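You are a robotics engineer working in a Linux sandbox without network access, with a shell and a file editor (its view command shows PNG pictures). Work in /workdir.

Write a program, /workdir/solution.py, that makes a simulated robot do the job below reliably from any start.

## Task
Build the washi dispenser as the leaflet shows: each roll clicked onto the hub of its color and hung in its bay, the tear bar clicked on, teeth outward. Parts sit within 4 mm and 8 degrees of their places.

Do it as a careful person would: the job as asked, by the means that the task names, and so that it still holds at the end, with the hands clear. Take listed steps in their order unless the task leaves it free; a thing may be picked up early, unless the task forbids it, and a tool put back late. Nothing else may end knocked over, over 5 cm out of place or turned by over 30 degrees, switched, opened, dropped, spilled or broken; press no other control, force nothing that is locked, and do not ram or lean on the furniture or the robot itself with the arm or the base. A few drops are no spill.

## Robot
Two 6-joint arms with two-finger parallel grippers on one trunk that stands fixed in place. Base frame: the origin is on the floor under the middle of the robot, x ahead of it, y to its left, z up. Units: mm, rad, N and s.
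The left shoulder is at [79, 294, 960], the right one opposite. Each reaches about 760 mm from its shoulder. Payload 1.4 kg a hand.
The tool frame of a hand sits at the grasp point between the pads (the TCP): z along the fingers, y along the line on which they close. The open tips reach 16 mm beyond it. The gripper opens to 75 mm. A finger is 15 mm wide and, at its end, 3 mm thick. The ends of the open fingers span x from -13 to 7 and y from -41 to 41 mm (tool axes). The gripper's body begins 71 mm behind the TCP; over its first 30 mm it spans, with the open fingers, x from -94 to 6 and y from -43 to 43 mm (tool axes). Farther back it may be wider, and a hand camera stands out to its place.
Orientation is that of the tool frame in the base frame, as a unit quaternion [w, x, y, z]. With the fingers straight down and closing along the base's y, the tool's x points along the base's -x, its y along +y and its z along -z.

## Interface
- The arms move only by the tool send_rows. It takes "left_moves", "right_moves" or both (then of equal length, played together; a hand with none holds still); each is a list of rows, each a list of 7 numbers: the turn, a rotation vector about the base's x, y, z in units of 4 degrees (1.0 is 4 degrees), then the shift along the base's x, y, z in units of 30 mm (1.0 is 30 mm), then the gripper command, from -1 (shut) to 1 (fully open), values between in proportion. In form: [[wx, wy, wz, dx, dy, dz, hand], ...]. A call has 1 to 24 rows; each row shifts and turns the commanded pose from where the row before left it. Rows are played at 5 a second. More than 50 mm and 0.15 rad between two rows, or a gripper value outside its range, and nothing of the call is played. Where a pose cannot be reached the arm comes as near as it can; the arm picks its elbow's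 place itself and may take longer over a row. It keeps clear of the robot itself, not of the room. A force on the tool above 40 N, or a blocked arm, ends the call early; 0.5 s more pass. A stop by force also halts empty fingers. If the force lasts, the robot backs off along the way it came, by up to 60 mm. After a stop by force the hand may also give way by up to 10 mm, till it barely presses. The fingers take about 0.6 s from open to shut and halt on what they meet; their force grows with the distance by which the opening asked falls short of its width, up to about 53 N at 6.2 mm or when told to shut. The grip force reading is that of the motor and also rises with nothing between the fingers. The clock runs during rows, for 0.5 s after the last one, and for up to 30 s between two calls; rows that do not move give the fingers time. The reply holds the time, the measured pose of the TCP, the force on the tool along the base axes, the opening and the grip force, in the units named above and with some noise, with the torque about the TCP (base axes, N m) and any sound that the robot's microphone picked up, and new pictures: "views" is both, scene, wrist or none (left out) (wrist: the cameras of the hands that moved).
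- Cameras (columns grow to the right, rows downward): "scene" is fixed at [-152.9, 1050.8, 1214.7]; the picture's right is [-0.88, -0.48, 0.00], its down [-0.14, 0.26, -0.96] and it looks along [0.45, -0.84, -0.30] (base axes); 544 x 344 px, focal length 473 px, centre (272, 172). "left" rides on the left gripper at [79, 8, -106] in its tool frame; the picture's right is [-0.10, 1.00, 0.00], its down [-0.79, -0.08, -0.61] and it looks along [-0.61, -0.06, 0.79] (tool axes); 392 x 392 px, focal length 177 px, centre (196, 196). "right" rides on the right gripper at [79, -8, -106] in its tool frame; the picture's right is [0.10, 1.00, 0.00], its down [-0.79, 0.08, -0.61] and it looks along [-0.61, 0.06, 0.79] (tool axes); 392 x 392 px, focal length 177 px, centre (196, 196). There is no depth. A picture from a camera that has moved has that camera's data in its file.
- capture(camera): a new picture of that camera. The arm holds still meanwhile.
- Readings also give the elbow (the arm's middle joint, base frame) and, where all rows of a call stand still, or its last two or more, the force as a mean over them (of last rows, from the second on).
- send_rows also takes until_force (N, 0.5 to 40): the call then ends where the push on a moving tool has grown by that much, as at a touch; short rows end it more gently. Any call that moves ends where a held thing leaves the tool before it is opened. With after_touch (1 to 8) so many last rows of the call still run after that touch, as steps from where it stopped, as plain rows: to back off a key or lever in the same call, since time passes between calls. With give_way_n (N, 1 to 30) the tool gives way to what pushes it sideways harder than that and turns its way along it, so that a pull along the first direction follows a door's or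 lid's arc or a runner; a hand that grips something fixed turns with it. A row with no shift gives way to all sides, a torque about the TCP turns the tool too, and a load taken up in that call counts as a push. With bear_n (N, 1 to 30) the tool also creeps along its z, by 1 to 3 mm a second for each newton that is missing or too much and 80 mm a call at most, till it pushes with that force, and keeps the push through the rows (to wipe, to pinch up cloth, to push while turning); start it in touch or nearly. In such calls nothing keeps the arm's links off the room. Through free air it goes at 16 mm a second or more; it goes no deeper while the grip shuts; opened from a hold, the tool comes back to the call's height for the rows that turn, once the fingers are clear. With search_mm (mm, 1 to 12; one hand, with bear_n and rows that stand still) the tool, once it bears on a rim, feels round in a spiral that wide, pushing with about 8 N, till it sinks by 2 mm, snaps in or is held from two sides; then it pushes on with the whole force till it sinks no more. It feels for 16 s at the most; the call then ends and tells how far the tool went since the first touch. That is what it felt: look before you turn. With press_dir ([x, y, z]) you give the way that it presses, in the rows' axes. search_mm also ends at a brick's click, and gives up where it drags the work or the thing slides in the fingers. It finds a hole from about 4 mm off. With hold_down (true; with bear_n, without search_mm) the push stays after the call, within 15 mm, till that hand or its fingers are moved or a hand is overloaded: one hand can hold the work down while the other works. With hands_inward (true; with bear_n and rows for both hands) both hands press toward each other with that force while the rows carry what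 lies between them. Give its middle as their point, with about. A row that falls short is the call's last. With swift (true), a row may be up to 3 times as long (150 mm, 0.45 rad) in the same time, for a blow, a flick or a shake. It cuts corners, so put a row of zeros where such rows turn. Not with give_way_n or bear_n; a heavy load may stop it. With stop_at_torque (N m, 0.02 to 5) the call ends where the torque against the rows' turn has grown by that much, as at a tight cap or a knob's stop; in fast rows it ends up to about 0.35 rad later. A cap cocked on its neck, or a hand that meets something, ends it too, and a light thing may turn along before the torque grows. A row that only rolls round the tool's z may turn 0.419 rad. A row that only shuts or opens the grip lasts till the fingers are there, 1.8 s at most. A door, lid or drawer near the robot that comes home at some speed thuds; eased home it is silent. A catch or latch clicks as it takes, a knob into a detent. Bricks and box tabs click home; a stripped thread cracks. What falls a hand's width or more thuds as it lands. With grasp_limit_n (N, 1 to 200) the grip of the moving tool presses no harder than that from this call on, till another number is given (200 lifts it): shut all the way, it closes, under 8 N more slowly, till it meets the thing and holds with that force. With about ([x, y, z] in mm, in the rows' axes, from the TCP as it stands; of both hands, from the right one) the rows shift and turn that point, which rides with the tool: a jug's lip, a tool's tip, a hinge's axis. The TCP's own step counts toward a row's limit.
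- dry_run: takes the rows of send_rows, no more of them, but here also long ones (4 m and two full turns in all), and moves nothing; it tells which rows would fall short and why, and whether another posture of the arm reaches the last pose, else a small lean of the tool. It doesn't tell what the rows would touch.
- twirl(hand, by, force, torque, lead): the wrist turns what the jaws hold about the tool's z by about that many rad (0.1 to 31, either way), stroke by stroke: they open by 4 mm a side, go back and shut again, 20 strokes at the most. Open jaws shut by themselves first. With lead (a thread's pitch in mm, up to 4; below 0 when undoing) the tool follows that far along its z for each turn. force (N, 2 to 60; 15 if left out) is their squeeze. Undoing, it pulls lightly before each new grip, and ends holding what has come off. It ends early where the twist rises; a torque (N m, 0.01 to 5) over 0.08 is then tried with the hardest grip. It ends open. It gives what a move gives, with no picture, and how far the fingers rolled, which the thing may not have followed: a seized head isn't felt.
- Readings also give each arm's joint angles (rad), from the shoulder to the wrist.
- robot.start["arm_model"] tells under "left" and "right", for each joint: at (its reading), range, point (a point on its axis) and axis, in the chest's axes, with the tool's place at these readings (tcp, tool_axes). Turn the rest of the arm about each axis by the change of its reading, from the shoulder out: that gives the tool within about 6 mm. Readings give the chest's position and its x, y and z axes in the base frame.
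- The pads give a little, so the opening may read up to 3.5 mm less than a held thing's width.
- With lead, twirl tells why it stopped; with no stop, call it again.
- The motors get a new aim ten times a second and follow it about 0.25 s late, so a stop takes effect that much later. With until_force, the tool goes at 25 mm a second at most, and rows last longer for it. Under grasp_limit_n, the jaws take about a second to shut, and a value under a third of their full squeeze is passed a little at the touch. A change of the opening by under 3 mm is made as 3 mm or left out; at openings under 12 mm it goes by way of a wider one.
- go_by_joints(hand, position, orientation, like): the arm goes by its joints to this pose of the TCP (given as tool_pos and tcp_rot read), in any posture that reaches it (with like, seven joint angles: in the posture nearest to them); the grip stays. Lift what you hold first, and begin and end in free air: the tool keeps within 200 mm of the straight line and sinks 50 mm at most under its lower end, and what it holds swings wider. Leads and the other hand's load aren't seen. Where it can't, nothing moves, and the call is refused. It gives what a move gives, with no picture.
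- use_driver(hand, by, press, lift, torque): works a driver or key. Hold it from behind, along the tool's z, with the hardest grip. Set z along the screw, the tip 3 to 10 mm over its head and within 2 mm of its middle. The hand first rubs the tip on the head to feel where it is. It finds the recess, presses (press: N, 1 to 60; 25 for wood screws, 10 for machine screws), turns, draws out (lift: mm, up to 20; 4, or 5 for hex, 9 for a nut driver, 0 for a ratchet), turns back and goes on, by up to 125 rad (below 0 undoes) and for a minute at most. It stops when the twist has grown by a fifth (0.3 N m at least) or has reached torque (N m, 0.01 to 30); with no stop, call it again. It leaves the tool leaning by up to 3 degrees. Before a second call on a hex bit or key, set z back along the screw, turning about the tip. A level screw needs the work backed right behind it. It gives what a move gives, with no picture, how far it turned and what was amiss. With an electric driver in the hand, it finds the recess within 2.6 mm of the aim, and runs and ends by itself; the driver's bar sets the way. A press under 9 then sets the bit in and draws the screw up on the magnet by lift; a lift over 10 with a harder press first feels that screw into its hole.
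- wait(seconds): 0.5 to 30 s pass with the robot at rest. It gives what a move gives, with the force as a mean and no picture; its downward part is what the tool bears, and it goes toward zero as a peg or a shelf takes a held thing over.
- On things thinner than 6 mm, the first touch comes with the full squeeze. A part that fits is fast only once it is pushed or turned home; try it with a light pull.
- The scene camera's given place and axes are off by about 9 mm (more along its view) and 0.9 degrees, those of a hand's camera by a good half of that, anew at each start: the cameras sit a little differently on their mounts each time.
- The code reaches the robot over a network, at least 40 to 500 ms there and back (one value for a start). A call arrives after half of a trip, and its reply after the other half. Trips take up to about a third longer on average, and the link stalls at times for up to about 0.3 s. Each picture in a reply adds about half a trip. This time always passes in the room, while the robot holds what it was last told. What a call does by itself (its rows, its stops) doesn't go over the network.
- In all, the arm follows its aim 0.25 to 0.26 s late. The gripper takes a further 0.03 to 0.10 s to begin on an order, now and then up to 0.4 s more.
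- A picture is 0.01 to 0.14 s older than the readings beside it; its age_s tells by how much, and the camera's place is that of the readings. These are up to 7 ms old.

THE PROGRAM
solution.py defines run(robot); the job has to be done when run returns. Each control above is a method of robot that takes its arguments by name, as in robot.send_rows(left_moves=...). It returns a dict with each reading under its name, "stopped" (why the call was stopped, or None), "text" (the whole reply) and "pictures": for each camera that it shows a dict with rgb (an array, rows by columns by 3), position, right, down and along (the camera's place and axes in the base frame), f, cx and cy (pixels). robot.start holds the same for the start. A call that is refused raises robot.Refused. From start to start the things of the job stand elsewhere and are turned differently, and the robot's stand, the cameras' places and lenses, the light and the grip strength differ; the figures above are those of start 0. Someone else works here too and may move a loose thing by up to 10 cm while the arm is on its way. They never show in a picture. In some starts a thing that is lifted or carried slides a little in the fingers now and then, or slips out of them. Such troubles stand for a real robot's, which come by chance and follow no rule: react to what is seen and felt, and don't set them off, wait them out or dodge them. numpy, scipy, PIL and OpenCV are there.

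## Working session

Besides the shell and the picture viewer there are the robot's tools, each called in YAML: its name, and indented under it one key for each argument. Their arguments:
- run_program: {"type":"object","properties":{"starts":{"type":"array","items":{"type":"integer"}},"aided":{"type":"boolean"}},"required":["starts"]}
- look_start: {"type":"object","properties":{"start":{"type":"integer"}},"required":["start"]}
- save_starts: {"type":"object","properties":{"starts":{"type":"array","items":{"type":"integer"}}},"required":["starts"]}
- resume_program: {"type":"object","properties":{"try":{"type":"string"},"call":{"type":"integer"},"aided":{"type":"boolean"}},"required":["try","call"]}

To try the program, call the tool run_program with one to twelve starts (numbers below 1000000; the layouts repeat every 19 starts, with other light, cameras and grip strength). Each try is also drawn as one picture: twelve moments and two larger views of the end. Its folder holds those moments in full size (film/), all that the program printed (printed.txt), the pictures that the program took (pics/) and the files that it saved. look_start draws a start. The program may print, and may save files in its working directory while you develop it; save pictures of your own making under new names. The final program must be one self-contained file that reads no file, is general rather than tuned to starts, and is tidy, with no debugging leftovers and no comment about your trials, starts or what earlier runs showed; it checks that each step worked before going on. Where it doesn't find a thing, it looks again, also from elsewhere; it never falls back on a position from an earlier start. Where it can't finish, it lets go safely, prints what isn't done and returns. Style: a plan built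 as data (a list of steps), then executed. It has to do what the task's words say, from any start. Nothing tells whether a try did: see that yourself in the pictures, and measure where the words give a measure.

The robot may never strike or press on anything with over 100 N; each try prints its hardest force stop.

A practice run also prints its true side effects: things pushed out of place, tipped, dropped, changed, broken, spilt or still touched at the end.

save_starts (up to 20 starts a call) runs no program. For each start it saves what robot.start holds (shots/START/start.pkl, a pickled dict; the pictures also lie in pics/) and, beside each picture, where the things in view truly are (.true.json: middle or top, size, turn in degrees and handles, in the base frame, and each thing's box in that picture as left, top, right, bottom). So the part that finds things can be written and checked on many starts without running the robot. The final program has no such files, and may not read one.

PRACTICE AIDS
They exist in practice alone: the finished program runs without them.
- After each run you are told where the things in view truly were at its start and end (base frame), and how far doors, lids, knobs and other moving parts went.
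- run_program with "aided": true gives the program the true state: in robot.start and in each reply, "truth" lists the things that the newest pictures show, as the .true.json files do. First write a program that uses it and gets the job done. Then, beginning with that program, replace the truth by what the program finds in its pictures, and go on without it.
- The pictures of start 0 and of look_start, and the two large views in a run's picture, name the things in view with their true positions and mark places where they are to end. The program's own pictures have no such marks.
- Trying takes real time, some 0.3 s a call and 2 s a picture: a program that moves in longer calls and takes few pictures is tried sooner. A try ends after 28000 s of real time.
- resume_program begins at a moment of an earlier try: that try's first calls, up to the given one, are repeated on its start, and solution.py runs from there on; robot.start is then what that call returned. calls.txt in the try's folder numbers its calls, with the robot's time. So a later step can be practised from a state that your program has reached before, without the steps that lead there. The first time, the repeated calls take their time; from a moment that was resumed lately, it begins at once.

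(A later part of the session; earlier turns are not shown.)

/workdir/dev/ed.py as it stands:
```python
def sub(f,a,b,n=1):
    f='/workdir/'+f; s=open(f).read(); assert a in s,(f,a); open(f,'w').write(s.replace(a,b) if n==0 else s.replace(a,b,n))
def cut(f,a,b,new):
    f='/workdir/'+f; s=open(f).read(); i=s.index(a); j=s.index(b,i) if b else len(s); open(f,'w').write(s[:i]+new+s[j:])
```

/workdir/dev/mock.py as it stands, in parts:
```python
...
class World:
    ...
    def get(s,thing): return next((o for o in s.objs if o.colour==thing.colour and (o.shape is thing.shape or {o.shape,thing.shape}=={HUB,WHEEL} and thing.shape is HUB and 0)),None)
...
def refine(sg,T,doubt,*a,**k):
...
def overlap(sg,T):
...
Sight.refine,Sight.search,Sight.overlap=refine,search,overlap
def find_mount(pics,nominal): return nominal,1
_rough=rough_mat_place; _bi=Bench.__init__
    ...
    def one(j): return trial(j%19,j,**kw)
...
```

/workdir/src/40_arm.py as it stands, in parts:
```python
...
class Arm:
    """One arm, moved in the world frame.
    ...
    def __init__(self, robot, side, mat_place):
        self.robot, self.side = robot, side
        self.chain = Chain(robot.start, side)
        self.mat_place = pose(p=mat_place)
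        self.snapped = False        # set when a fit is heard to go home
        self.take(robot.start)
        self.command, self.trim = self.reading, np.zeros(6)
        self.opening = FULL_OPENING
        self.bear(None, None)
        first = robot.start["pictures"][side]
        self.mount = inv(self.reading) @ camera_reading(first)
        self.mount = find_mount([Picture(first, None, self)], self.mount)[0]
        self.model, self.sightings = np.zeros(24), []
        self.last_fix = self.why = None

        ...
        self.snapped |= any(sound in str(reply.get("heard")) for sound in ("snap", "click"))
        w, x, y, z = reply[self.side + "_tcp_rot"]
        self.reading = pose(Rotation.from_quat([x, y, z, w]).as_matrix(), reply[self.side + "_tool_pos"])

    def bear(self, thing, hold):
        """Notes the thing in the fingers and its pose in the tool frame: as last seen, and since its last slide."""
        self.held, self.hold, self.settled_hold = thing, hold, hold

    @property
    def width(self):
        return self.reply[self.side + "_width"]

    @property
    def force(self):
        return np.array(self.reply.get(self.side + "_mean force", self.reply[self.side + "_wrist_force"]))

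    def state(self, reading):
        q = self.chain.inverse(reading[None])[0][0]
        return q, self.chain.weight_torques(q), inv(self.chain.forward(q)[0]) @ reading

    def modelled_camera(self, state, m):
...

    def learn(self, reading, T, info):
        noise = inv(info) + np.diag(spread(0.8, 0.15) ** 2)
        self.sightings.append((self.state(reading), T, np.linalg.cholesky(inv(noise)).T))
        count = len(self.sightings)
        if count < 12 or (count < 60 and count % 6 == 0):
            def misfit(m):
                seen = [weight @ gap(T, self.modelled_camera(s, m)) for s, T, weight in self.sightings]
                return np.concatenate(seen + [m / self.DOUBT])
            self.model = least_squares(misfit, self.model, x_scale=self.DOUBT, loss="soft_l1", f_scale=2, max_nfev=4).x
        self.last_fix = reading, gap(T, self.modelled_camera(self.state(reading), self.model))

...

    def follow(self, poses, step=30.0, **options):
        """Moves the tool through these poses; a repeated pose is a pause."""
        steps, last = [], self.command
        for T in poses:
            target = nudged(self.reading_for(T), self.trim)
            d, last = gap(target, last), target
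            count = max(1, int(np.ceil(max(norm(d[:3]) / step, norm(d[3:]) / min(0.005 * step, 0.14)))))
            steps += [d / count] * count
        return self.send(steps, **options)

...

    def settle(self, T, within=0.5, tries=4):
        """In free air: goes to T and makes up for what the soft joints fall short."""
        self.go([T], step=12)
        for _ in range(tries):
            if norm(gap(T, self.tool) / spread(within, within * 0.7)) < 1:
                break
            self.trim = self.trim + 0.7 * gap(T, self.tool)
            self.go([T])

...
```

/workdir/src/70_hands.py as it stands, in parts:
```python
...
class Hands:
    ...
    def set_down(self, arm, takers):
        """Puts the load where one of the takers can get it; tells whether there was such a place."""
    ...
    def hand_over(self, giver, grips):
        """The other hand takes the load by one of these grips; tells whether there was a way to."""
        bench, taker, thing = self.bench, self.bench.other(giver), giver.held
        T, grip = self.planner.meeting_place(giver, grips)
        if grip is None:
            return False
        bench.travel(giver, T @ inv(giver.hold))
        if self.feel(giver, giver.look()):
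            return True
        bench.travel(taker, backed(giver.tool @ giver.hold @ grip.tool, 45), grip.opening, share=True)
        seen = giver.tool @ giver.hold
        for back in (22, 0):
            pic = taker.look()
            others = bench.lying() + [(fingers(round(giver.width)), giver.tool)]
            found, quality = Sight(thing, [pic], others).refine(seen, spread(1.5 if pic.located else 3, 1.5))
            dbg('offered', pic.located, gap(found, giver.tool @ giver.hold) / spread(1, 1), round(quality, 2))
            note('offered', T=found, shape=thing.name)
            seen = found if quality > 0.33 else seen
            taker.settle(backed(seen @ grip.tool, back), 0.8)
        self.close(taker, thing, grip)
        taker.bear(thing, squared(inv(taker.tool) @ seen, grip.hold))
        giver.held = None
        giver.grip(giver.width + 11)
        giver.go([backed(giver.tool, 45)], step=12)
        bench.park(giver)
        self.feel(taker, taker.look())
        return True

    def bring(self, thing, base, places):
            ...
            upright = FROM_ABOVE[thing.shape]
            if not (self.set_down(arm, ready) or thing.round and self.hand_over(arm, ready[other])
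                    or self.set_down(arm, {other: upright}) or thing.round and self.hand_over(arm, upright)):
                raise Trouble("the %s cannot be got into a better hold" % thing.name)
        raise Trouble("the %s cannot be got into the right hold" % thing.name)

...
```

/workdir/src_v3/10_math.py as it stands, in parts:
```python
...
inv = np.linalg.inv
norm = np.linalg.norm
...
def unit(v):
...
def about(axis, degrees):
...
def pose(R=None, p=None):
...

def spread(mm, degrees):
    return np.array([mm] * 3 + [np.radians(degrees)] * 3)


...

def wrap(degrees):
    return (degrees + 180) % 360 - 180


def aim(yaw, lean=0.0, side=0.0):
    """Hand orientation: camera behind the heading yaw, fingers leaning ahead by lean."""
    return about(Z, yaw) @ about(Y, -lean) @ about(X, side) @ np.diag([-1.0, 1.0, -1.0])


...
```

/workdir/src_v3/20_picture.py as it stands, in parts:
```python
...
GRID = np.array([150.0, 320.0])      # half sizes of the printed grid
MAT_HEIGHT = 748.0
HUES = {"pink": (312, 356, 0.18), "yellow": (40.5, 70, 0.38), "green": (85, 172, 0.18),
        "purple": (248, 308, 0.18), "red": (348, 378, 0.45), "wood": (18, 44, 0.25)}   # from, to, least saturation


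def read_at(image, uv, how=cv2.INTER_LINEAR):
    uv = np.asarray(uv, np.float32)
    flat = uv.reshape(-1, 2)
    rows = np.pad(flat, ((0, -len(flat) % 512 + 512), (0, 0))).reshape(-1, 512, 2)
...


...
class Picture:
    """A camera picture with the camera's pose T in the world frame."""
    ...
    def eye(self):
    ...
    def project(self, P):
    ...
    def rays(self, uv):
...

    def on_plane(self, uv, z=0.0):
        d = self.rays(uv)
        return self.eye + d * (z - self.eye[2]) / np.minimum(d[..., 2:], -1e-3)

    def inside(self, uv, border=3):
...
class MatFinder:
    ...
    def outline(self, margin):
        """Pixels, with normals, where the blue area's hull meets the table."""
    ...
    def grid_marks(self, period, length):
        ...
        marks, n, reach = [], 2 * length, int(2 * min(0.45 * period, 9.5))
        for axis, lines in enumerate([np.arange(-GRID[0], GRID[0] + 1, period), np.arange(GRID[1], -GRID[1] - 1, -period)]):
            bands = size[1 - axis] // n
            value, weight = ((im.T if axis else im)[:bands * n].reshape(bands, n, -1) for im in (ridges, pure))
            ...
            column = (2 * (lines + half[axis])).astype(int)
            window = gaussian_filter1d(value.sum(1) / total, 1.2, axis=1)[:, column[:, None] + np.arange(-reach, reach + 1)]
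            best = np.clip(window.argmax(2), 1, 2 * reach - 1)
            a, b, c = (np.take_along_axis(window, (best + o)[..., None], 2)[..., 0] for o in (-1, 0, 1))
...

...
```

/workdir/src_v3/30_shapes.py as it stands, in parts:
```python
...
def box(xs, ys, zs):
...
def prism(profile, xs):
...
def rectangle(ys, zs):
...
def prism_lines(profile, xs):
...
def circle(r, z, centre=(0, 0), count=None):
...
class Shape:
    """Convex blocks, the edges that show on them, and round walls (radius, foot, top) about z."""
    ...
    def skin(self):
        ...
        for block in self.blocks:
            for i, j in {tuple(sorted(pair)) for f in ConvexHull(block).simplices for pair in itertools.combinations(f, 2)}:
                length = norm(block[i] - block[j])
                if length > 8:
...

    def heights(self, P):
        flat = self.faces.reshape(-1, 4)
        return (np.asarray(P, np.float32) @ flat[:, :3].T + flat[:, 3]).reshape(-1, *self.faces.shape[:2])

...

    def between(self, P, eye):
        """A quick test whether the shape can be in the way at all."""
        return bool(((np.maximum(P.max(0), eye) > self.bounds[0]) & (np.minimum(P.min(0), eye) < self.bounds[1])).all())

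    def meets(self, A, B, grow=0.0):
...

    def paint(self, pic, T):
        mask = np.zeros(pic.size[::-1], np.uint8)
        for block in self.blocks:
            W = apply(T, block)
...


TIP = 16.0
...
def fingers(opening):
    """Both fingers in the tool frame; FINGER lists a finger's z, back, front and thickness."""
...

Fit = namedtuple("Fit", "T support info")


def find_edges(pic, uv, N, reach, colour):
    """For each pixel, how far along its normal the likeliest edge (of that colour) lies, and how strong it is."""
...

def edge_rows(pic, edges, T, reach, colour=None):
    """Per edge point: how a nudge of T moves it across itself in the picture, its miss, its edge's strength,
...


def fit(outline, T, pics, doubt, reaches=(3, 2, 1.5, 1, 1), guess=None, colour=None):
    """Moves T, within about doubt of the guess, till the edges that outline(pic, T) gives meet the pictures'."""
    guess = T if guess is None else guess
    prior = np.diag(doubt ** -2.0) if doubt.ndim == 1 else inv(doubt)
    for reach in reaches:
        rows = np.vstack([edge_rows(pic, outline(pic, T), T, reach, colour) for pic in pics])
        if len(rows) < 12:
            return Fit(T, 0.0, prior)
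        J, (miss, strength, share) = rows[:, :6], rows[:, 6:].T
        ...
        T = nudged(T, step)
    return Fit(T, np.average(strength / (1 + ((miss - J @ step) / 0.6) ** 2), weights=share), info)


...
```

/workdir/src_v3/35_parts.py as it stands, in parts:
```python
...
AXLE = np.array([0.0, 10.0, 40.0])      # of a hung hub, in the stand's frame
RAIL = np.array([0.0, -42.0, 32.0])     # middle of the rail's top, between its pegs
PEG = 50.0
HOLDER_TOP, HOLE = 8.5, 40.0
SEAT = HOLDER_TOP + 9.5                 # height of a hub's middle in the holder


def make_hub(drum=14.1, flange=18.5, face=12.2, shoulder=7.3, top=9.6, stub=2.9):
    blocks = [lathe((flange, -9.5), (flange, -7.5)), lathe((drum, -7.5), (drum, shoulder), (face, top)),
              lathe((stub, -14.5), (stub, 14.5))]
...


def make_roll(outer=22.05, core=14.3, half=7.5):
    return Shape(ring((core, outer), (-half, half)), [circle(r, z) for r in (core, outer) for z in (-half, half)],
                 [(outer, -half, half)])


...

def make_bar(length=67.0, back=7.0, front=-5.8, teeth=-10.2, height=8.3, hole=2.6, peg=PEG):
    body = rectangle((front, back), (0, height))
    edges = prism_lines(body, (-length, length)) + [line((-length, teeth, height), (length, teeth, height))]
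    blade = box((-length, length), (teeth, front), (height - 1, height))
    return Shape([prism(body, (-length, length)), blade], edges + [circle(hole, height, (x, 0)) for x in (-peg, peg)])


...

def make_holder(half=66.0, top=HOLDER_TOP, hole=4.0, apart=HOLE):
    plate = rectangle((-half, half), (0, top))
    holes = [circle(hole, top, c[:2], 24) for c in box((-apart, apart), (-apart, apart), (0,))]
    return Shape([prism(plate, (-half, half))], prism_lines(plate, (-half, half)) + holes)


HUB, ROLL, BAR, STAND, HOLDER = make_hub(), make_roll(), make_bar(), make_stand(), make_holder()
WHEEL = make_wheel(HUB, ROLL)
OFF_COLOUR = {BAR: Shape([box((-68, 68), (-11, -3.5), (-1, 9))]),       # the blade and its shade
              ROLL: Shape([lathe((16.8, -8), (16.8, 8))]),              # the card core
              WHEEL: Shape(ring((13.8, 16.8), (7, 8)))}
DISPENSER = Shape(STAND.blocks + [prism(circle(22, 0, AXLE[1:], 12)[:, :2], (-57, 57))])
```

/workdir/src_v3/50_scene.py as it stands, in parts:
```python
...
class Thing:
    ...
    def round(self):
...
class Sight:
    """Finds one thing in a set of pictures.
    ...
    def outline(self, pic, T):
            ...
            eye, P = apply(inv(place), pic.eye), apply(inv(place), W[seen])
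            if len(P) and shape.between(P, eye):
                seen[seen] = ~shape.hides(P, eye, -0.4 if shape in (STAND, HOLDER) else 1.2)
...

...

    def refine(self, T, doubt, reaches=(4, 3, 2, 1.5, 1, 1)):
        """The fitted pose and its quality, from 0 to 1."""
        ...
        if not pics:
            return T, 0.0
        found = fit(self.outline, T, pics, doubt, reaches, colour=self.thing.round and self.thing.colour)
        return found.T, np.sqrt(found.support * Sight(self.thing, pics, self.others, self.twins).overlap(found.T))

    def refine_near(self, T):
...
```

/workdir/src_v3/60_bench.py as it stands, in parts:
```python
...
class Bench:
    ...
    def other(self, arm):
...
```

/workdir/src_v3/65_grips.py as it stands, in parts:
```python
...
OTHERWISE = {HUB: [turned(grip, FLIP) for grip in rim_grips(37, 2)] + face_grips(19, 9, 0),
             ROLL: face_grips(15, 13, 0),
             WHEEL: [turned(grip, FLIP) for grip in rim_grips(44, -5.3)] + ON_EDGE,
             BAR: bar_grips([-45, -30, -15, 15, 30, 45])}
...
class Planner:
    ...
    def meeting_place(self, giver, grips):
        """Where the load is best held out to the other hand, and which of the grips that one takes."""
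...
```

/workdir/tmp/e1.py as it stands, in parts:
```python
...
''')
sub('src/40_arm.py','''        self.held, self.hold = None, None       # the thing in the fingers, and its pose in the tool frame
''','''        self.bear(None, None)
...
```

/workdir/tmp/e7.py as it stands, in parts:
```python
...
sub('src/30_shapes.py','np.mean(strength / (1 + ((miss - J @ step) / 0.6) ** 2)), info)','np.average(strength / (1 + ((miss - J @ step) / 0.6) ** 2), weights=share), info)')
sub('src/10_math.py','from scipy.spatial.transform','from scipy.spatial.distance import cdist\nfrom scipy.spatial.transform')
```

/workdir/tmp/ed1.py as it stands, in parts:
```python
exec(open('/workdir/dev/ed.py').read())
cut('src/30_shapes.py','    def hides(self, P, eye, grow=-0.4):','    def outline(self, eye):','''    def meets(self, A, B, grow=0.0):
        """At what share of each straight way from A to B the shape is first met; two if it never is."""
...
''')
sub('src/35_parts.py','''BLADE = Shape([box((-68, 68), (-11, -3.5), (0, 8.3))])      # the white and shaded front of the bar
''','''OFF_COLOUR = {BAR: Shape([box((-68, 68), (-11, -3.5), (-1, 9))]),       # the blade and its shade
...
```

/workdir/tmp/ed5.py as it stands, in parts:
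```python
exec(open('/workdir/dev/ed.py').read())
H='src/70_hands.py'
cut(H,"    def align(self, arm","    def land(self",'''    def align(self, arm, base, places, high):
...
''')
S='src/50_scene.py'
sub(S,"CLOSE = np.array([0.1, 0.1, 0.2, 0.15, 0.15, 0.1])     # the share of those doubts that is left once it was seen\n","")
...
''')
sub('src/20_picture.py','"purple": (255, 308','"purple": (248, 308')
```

View /workdir/tmp/a.png

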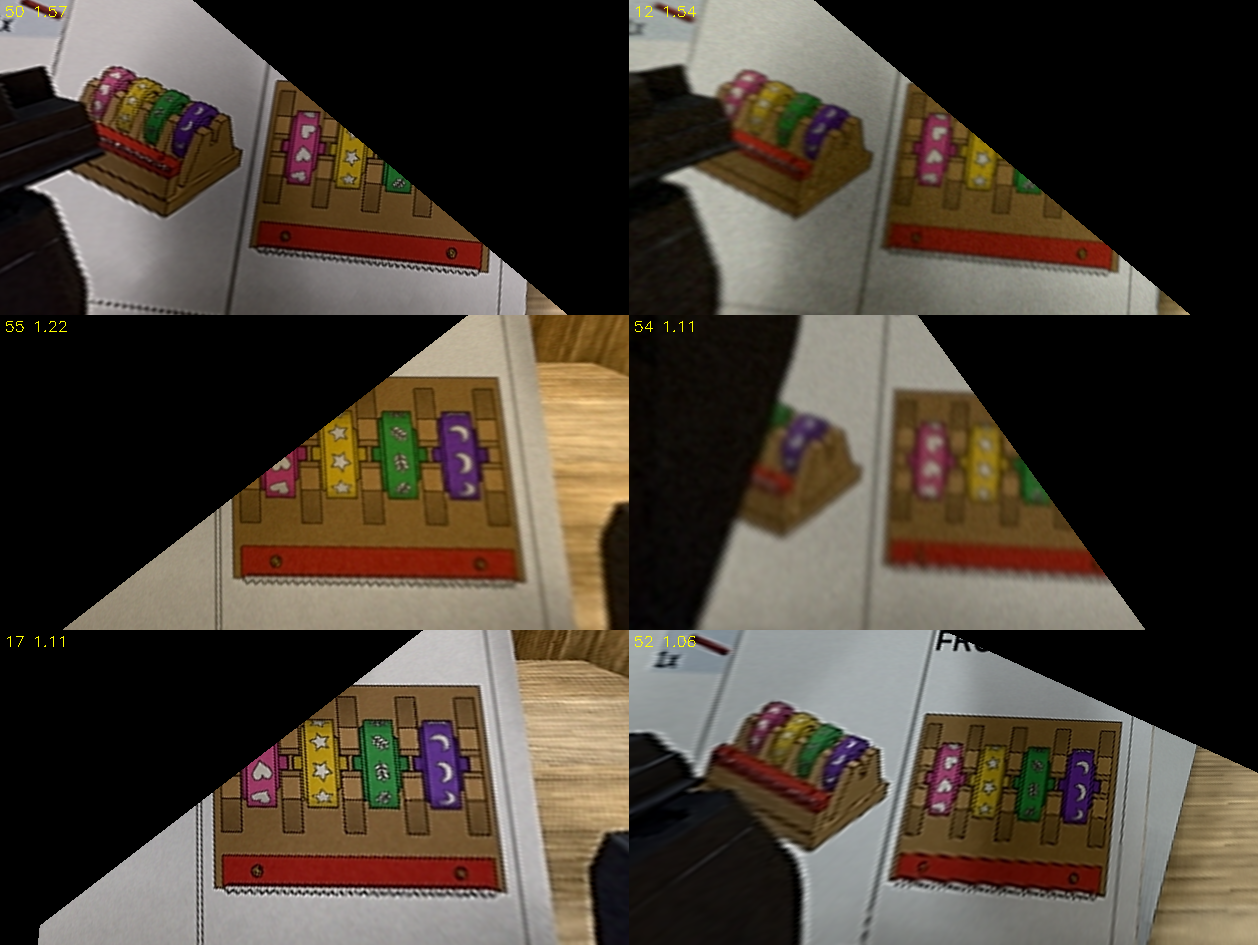

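```bash
cd /workdir && grep -n "EVENT" tmp/mock/5_100.txt; awk '/EVENT c343/{f=1} f' tmp/mock/5_100.txt | grep -v "travel\|confirm\|search" | cut -c1-220 | head -30
```

```text
94:c87 EVENT c87 slide pink hub
269:c265 EVENT c265 move purple roll
347:c343 EVENT c343 drop purple hub 155
c343 EVENT c343 drop purple hub 155
c343 TROUBLE the left hand was stopped on its way: the held thing left the tool
c347 STEP find the parts 347
c351 STEP stand the purple hub in the holder 350
c351 choose purple hub -0.01 ('left', 0.0, 37, 54.0, array([-0.15,  0.09,  0.98]), array([  2.51,  -1.45, -18.8 ]))
c351 choose tear bar -0.08 ('right', 0.1, 17.2, 34.2, array([ 0.,  0., -1.]), array([-1. , -1.6, 17.3]))
c351 stand room 0.7923112127561514 []
c355 ready purple hub [('left', [1.5, 0.7, 0.6, 1.0, 2.0]), ('right', [])]
c355 choose purple hub -4.1 ('right', 5.0, 37, 54.0, array([-0.15,  0.09,  0.98]), array([  2.51,  -1.45, -18.8 ]))
c362 at grip [-0. -0. -0. -0. -0.  0.] [0 0 0]
c363 closed 35.3 37 0 [0 0 0]
c365 feel purple hub [ 0.41 -0.   19.02] [ 0. -0.  0.  0.  0.  0.] 0.8 35.3
c365 rest purple hub -50 False
c365 rest purple hub -50 False
c365 TROUBLE the purple hub cannot be got into a better hold
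c368 STEP stand the purple hub in the holder 366
c368 choose tear bar -0.08 ('right', 0.1, 17.2, 34.2, array([ 0.,  0., -1.]), array([-1. , -1.6, 17.3]))
c368 stand room 0.7923112127561514 []
c368 ready purple hub [('left', [1.5, 0.7, 0.6, 1.0, 2.0]), ('right', [])]
c368 rest purple hub -50 False
c368 rest purple hub -50 False
c368 TROUBLE the purple hub cannot be got into a better hold
c371 STEP stand the purple hub in the holder 369
c371 rest purple hub -50 False
c371 choose tear bar -0.08 ('right', 0.1, 17.2, 34.2, array([ 0.,  0., -1.]), array([-1. , -1.6, 17.3]))
c371 stand room 0.7923112127561514 []
c371 ready purple hub [('left', [1.5, 0.7, 0.6, 1.0, 2.0]), ('right', [])]
c371 rest purple hub -50 False
c371 rest purple hub -50 False
c371 TROUBLE the purple hub cannot be got into a better hold
```

```bash
cd /workdir && for s in 41 45 53 56; do echo "== $s"; grep -B3 -A14 TROUBLE runs/020_start$s/dbg.txt | grep -v "travel\|ready\|choose" | cut -c1-170 | head -12; done
```

```text
== 41
c34 confirm pink hub [-57.94 205.92  14.5 ] moved [-0.01 -0.   -0.   -0.    0.   -0.  ] 0.0
c34 TROUBLE the pink hub is not where it was
c37 STEP stand the pink hub in the holder 104.5
c37 stand room 0.5889173308429105 []
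c41 search pink hub [-136.24  253.31   16.16] [ 0.37 -0.1   0.92] 0.67
c45 search pink hub [-137.25  254.02   14.31] [ 0.3  -0.02  0.95] 0.85
c47 confirm pink hub [-137.48  254.21   14.42] moved [-0.22  0.19  0.11 -0.82  0.22  0.12] 0.88
== 45
c188 confirm yellow roll [ -83.01 -125.83    7.5 ] moved [ 0. -0.  0.  0.  0.  0.] 0.0
c188 TROUBLE the yellow roll is not where it was
c191 STEP click the yellow roll onto its hub 359.8
c191 stand room 0.4454154681038686 []
c197 search yellow roll [ -34.11 -204.24    7.5 ] [-0. -0.  1.] 0.9
c201 search yellow roll [ -34.07 -204.34    7.5 ] [-0. -0.  1.] 0.88
== 53
c423 confirm green roll [-103.91 -183.76    7.51] moved [0. 0. 0. 0. 0. 0.] 0.0
c423 TROUBLE the green roll is not where it was
c426 STEP click the green roll onto its hub 749.5
c426 stand room 0.7512966907612013 []
c432 search green roll [ -95.19 -251.46    7.51] [-0.  0.  1.] 0.71
c436 search green roll [ -95.41 -251.35    7.51] [-0.  0.  1.] 0.7
c439 confirm green roll [ -95.52 -251.01    7.51] moved [-0.11  0.34  0.   -0.   -0.   -0.  ] 0.68
== 56
c27 stand to [-30. -15. -30.] 0.24708484978372341 25.0
c29 confirm stand [53.38 49.54  0.  ] moved [ 1.35 -1.5   0.   -0.    0.    1.77] 0.2
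c29 TROUBLE the stand is not where it was
c32 STEP click the pink roll onto its hub 89.1
c36 search stand [-19.9   17.07  -0.01] [0.97 0.23 0.  ] 0.87
c40 search stand [-19.95  16.88  -0.01] [0.97 0.23 0.  ] 0.87
c40 stand room 0.4909717351885791 []
c46 search pink roll [  58.02 -191.8     7.51] [-0. -0.  1.] 0.86
```

```bash
cd /workdir && python3 - <<'EOF'
exec(open('/workdir/dev/ed.py').read())
f='src/70_hands.py'
sub(f,'''            if not (self.set_down(arm, ready) or thing.round and self.hand_over(arm, ready[other])
                    or self.set_down(arm, {other: upright}) or thing.round and self.hand_over(arm, upright)):
''','''            if not (self.set_down(arm, ready) or self.hand_over(arm, ready[other])
                    or self.set_down(arm, {other: upright}) or self.hand_over(arm, upright)
                    or self.hand_over(arm, OTHERWISE[thing.shape])):
''')
sub(f,'''        """The other hand takes the load by one of these grips; tells whether there was a way to."""
        bench, taker, thing = self.bench, self.bench.other(giver), giver.held
        T, grip = self.planner.meeting_place(giver, grips)
''','''        """The other hand takes a round load by one of these grips; tells whether there was a way to."""
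        bench, taker, thing = self.bench, self.bench.other(giver), giver.held
        T, grip = self.planner.meeting_place(giver, grips) if thing.round else (None, None)
''')
EOF
cat > dev/final.py <<'EOF'
import glob,re,sys
doc=open('/workdir/dev/doc.txt').read()
s=''.join(open(f).read() for f in sorted(glob.glob('/workdir/src/*.py')))
s=''.join(l for l in s.splitlines(True) if not re.match(r'\s*(dbg|note)\(',l))
open(sys.argv[1] if len(sys.argv)>1 else '/workdir/tmp/final.py','w').write(doc+s)
EOF
echo '"""doc"""' > dev/doc.txt; python3 dev/final.py && cat > dev/unused.py <<'EOF'
import ast,sys,collections
src=open('/workdir/tmp/final.py').read(); t=ast.parse(src)
loads=collections.Counter(); attrs=collections.Counter()
for n in ast.walk(t):
    if isinstance(n,ast.Name) and isinstance(n.ctx,ast.Load): loads[n.id]+=1
    if isinstance(n,ast.Attribute) and isinstance(n.ctx,ast.Load): attrs[n.attr]+=1
for n in t.body:
    names=[]
    if isinstance(n,(ast.FunctionDef,ast.ClassDef)): names=[n.name]
    if isinstance(n,ast.Assign): names=[x.id for x in ast.walk(n) if isinstance(x,ast.Name) and isinstance(x.ctx,ast.Store)]
    if isinstance(n,(ast.Import,ast.ImportFrom)): names=[a.asname or a.name for a in n.names]
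    for k in names:
        if not loads[k]: print('unused global',k)
    if isinstance(n,ast.ClassDef):
        for m in n.body:
            if isinstance(m,ast.FunctionDef) and not attrs[m.name] and m.name[:2]!='__': print('unused method',n.name,m.name)
for n in ast.walk(t):
    if isinstance(n,ast.Attribute) and isinstance(n.ctx,ast.Store) and not attrs[n.attr]: print('unused attr',n.attr)
calls=collections.defaultdict(list)
for n in ast.walk(t):
    if isinstance(n,ast.Call): calls[n.func.id if isinstance(n.func,ast.Name) else getattr(n.func,'attr',None)].append(n)
for f in ast.walk(t):
    if isinstance(f,ast.FunctionDef):
        L={x.id for x in ast.walk(f) if isinstance(x,ast.Name) and isinstance(x.ctx,ast.Load)}
        S={x.id for x in ast.walk(f) if isinstance(x,ast.Name) and isinstance(x.ctx,ast.Store)}|{a.arg for a in f.args.args}
        u=S-L-{'_','self'}
        if u: print('unused local',f.name,u)
        A=[a.arg for a in f.args.args if a.arg!='self']
        for i,a in enumerate(A):
            if i>=len(A)-len(f.args.defaults) and f.name!='__init__':
                used=[len(c.args)>i or any(k.arg==a for k in c.keywords) or any(isinstance(x,ast.Starred) for x in c.args) for c in calls[f.name]]
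                if not any(used): print('default never overridden',f.name,a)
                elif all(used): print('default never used',f.name,a)
print('long lines',[i+1 for i,l in enumerate(src.split('\n')) if len(l)>120]); print(len(src.split('\n')))
EOF
python3 dev/unused.py; timeout 500 python3 dev/mock.py "[100]" "jitter=1,moves=2,slides=2,drops=1" | cut -c1-330
```

```text
unused global wrap
unused method Arm force
unused global run
default never overridden aim side
default never used edge_rows colour
default never overridden make_hub drum
default never overridden make_hub flange
default never overridden make_hub face
default never overridden make_hub shoulder
default never overridden make_hub top
default never overridden make_hub stub
default never overridden make_roll outer
default never overridden make_roll core
default never overridden make_roll half
default never overridden make_bar length
default never overridden make_bar back
default never overridden make_bar front
default never overridden make_bar teeth
default never overridden make_bar height
default never overridden make_bar hole
default never overridden make_bar peg
default never overridden make_holder half
default never overridden make_holder top
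default never overridden make_holder hole
default never overridden make_holder apart
default never overridden on_plane z
unused local outline {'T'}
default never used follow step
default never used settle within
default never overridden refine reaches
default never used empty_hands but
long lines [315, 321, 444, 934, 1014, 1016, 1145, 1149, 1158, 1186, 1227, 1246, 1255, 1368, 1403, 1426, 1438, 1469, 1474, 1525, 1951]
2039
5 100 OK 556 27s st0 ['c87 slide pink hub', 'c265 move purple roll', 'c343 drop purple hub 155', 'c417 slide purple hub'] {'the left hand was stopped on its way: the held thing left the tool': 1}
```

```bash
cd /workdir && python3 - <<'EOF'
exec(open('/workdir/dev/ed.py').read())
f='src/10_math.py'
sub(f,'''def wrap(degrees):
    return (degrees + 180) % 360 - 180


''','')
sub(f,'def aim(yaw, lean=0.0, side=0.0):','def aim(yaw, lean=0.0):')
sub(f,' @ about(X, side) @ ',' @ ')
sub(f,'''def spread(mm, degrees):
''','''def spread(mm, degrees):
    """A size for each of a nudge's six numbers."""
''')
f='src/20_picture.py'
sub(f,'''    def on_plane(self, uv, z=0.0):
        d = self.rays(uv)
        return self.eye + d * (z - self.eye[2]) / np.minimum(d[..., 2:], -1e-3)
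''','''    def on_mat(self, uv):
        d = self.rays(uv)
        return self.eye - d * self.eye[2] / np.minimum(d[..., 2:], -1e-3)
''')
sub(f,'on_plane(','on_mat(',0); sub('src/50_scene.py','on_plane(','on_mat(',0)
sub(f,'''HUES = {"pink": (312, 356, 0.18), "yellow": (40.5, 70, 0.38), "green": (85, 172, 0.18),
        "purple": (248, 308, 0.18), "red": (348, 378, 0.45), "wood": (18, 44, 0.25)}   # from, to, least saturation
''','''# each colour's range of hues, and its least saturation
HUES = {"pink": (312, 356, 0.18), "yellow": (40.5, 70, 0.38), "green": (85, 172, 0.18),
        "purple": (248, 308, 0.18), "red": (348, 378, 0.45), "wood": (18, 44, 0.25)}
''')
sub(f,'''def read_at(image, uv, how=cv2.INTER_LINEAR):
''','''def read_at(image, uv, how=cv2.INTER_LINEAR):
    """The image's values at any array of pixel places."""
''')
sub(f,'''        for axis, lines in enumerate([np.arange(-GRID[0], GRID[0] + 1, period), np.arange(GRID[1], -GRID[1] - 1, -period)]):
''','''        all_lines = np.arange(-GRID[0], GRID[0] + 1, period), np.arange(GRID[1], -GRID[1] - 1, -period)
        for axis, lines in enumerate(all_lines):
''')
sub(f,'''            window = gaussian_filter1d(value.sum(1) / total, 1.2, axis=1)[:, column[:, None] + np.arange(-reach, reach + 1)]
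''','''            profile = gaussian_filter1d(value.sum(1) / total, 1.2, axis=1)
            window = profile[:, column[:, None] + np.arange(-reach, reach + 1)]
''')
f='src/30_shapes.py'
sub(f,'''            for i, j in {tuple(sorted(pair)) for f in ConvexHull(block).simplices for pair in itertools.combinations(f, 2)}:
''','''            pairs = [pair for face in ConvexHull(block).simplices for pair in itertools.combinations(face, 2)]
            for i, j in {tuple(sorted(pair)) for pair in pairs}:
''')
sub(f,'''        return bool(((np.maximum(P.max(0), eye) > self.bounds[0]) & (np.minimum(P.min(0), eye) < self.bounds[1])).all())
''','''        low, high = np.minimum(P.min(0), eye), np.maximum(P.max(0), eye)
        return (high > self.bounds[0]).all() and (low < self.bounds[1]).all()
''')
sub(f,'def between(self, P, eye)','def may_hide(self, P, eye)'); sub('src/50_scene.py','shape.between(P, eye)','shape.may_hide(P, eye)')
sub(f,'''    def heights(self, P):
''','''    def heights(self, P):
        """How far each point lies outside each face of each block."""
''')
sub(f,'''    def paint(self, pic, T):
''','''    def paint(self, pic, T):
        """The shape's silhouette in the picture."""
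''')
sub(f,'''Fit = namedtuple("Fit", "T support info")


''','')
sub(f,'def edge_rows(pic, edges, T, reach, colour=None):','def edge_rows(pic, edges, T, reach, colour):')
sub(f,'''    """Moves T, within about doubt of the guess, till the edges that outline(pic, T) gives meet the pictures'."""
''','''    """Moves T, within about doubt of the guess, till the edges that outline(pic, T) gives meet the pictures'.

    Returns the new T and the share of the edges that the pictures bear out."""
''')
sub(f,'np.diag(doubt ** -2.0) if doubt.ndim == 1 else inv(doubt)','np.diag(doubt ** -2.0)')
sub(f,'return Fit(T, 0.0, prior)','return T, 0.0')
sub(f,'return Fit(T, np.average(strength / (1 + ((miss - J @ step) / 0.6) ** 2), weights=share), info)','return T, np.average(strength / (1 + ((miss - J @ step) / 0.6) ** 2), weights=share)')
cut(f,'def find_mount(','','''def find_mount(pic):
    """The camera's true pose in the tool frame, from the fingers' outline in a picture with the nominal one."""
    nominal, edges = pic.T, fingers(round(pic.width)).edges
    uv = pic.project(edges[:, :3])
    N = unit(pic.project(edges[:, :3] + 0.1 * edges[:, 3:]) - uv)[:, ::-1] * [-1, 1]
    N *= np.sign(N[:, :1] * edges[:, 1:2] * (np.abs(edges[:, 1:2]) - pic.width / 2 - 2.5))
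    shifts = box(np.arange(-16, 17), np.arange(-16, 17), (0,))[:, :2]
    grown = np.arange(0.86, 1.15, 0.02)
    Q = (uv - pic.c) * grown[:, None, None, None] + pic.c + shifts[:, None]
    level = np.log(pic.soft.sum(2) + 40)
    contrast = np.clip(read_at(level, Q + 2 * N) - read_at(level, Q - 2 * N), -0.5, 0.5).mean(2)
    size, shift = np.unravel_index(np.argmax(contrast), contrast.shape)
    reach = norm(nominal[:3, 3] - TIP * Z) / grown[size]
    T = pose(p=nominal[:3, :3] @ np.r_[shifts[shift] * reach / pic.f, reach * (1 - grown[size])])
    return inv(fit(lambda *_: edges, T, [pic], spread(6, 0.5), guess=np.eye(4))[0]) @ nominal
''')
f='src/35_parts.py'
sub(f,'''def make_hub(drum=14.1, flange=18.5, face=12.2, shoulder=7.3, top=9.6, stub=2.9):
''','''def make_hub():
    drum, flange, face, stub = 14.1, 18.5, 12.2, 2.9    # radii
    shoulder, top = 7.3, 9.6                            # heights above its middle
''')
sub(f,'''def make_roll(outer=22.05, core=14.3, half=7.5):
''','''def make_roll():
    outer, core, half = 22.05, 14.3, 7.5
''')
sub(f,'''def make_bar(length=67.0, back=7.0, front=-5.8, teeth=-10.2, height=8.3, hole=2.6, peg=PEG):
''','''def make_bar():
    length, height, hole = 67.0, 8.3, 2.6
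    back, front, teeth = 7.0, -5.8, -10.2               # across it, from its holes
''')
sub(f,'(-peg, peg)','(-PEG, PEG)')
sub(f,'''def make_holder(half=66.0, top=HOLDER_TOP, hole=4.0, apart=HOLE):
    plate = rectangle((-half, half), (0, top))
    holes = [circle(hole, top, c[:2], 24) for c in box((-apart, apart), (-apart, apart), (0,))]
    return Shape([prism(plate, (-half, half))], prism_lines(plate, (-half, half)) + holes)
''','''def make_holder():
    sides = (-66.0, 66.0)
    plate = rectangle(sides, (0, HOLDER_TOP))
    holes = [circle(4.0, HOLDER_TOP, c[:2], 24) for c in box((-HOLE, HOLE), (-HOLE, HOLE), (0,))]
    return Shape([prism(plate, sides)], prism_lines(plate, sides) + holes)
''')
sub(f,'PEG = 50.0\n','PEG = 50.0                              # either way from there\n')
sub(f,'HOLDER_TOP, HOLE = 8.5, 40.0\n','HOLDER_TOP, HOLE = 8.5, 40.0            # its four holes lie that far from its middle, both ways\n')
sub(f,'''OFF_COLOUR = {BAR''','''DISPENSER = Shape(STAND.blocks + [prism(circle(22, 0, AXLE[1:], 12)[:, :2], (-57, 57))])
# where a part does not show its own colour
OFF_COLOUR = {BAR''')
sub(f,'''(7, 8)))}
DISPENSER = Shape(STAND.blocks + [prism(circle(22, 0, AXLE[1:], 12)[:, :2], (-57, 57))])
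''','''(7, 8)))}
''')
f='src/40_arm.py'
sub(f,'''        self.mount = find_mount([Picture(first, None, self)], self.mount)[0]
''','''        self.mount = find_mount(Picture(first, self.mount, self))
''')
sub(f,'''    @property
    def force(self):
        return np.array(self.reply.get(self.side + "_mean force", self.reply[self.side + "_wrist_force"]))

''','')
sub(f,'def follow(self, poses, step=30.0, **options)','def follow(self, poses, step, **options)')
sub(f,'def settle(self, T, within=0.5, tries=4)','def settle(self, T, within, tries=4)')
sub(f,'''    def learn(self, reading, T, info):
''','''    def learn(self, reading, T, info):
        """Refits the model with one more sighting: at this reading, the camera truly was at T."""
''')
f='src/50_scene.py'
sub(f,'''    def refine(self, T, doubt, reaches=(4, 3, 2, 1.5, 1, 1)):''','''    def refine(self, T, doubt):''')
sub(f,'''        found = fit(self.outline, T, pics, doubt, reaches, colour=self.thing.round and self.thing.colour)
        return found.T, np.sqrt(found.support * Sight(self.thing, pics, self.others, self.twins).overlap(found.T))
''','''        T, support = fit(self.outline, T, pics, doubt, (4, 3, 2, 1.5, 1, 1), colour=self.thing.round and self.thing.colour)
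        return T, np.sqrt(support * Sight(self.thing, pics, self.others, self.twins).overlap(T))
''')
EOF
cat >> dev/rec.py <<'EOF'
Arm.force = property(lambda s: np.array(s.reply.get(s.side + "_mean force", s.reply[s.side + "_wrist_force"])))
EOF
sed -i 's/^def find_mount(pics,nominal): return nominal,1/def find_mount(pic): return pic.T\nArm.force=0/' dev/mock.py
python3 dev/final.py; python3 dev/unused.py; awk 'length>120{print NR": "$0}' tmp/final.py
```

```text
unused global run
default never used empty_hands but
long lines [934, 985, 1014, 1016, 1145, 1149, 1158, 1186, 1227, 1246, 1255, 1368, 1403, 1426, 1438, 1469, 1474, 1525, 1951]
2039
934:             HUB: ((-8.5, 0, 7), (14.5, 22, 37), (0,)), ROLL: ((6,), (7.5, 22), (0,)), WHEEL: ((0,), (14.5, 22, 40, 60), (0,)),
985:         T, support = fit(self.outline, T, pics, doubt, (4, 3, 2, 1.5, 1, 1), colour=self.thing.round and self.thing.colour)
1014:                 axes = [about(Z, a) @ about(Y, tilt) @ Z for tilt in tilts for a in range(0, 360, {0: 360, 90: 30}.get(tilt, 60))]
1016:                 best = max([best] + [self.refine(with_axis(axis, middle), ANYHOW) for axis in axes], key=lambda found: found[1])
1145:         """The lowest free way to T, as tool poses; on a long way it passes over any small part that may have been moved."""
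1149:             depths = [E[2, 3] - apply(E @ arm.hold, arm.held.shape.corners)[:, 2].min() for E in ends] if arm.held else [50]
1158:                         self.passable(arm, way, opening, ends, self.things) for way in ([ends[0], A, up[0]], [down[0], B, T])):
1186:         twins = [(twin.shape, twin.T) for twin in self.things if thing.round and twin.colour == thing.colour and twin.sure
1227:             views = [arm.vantage(p, arm.radial(p) + s * turned + swing, lean + more, distance) for more in range(0, 45, 5)]
1246:         score -= 100 * (self.clearance(arm, views, FULL_OPENING, load=arm.held and (arm.held, arm.hold), partner=False) < 8)
1255:         arm = min(self.arms, key=lambda arm: norm((thing.p - arm.shoulder)[:2]) + 100 * bool(arm.held) + 50 * (arm in self.parked))
1368:     for T, a, b in ((inv(second) @ first, first_opening, second_opening), (inv(first) @ second, second_opening, first_opening)):
1403:         rated = {arm: [g._replace(cost=g.cost - self.best_goal(arm, thing, g.hold, g.width, goals, onto)[1]) for g in grips]
1426:         """An arm and two poses of its shut fingers that push the thing from behind into more room, toward the mat's middle."""
1438:             grips = [grip_at(aim(arm.radial(behind) + swing, lean), [*behind[:2], 1.5 + tip_drop(lean)], 0, (lean / 30) ** 2)
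1469:         rating = onward + reach(arm, [inv(arm.hold)])[:, 0] + free / 8 - norm(spots[:, :2, 3] - arm.tool[:2, 3], axis=1) / 500
1474:                 theirs = max(self.rate(taker, [spots[i] @ g.tool for g in spun(thing, grips[:8])], grips[0].opening, (), True).max()
1525:         if bench.bearer(part) or STAND.distance(apply(inv(bench.stand.T), part.p[None]))[0] < 15 or norm(part.p - place[:3, 3]) > 260:
1951:         places = [shifted(bench.homes[wheel], [0.9, 0, up]) for up in (4, 6, 8, 10, 12)]     # midway between the dividers
```

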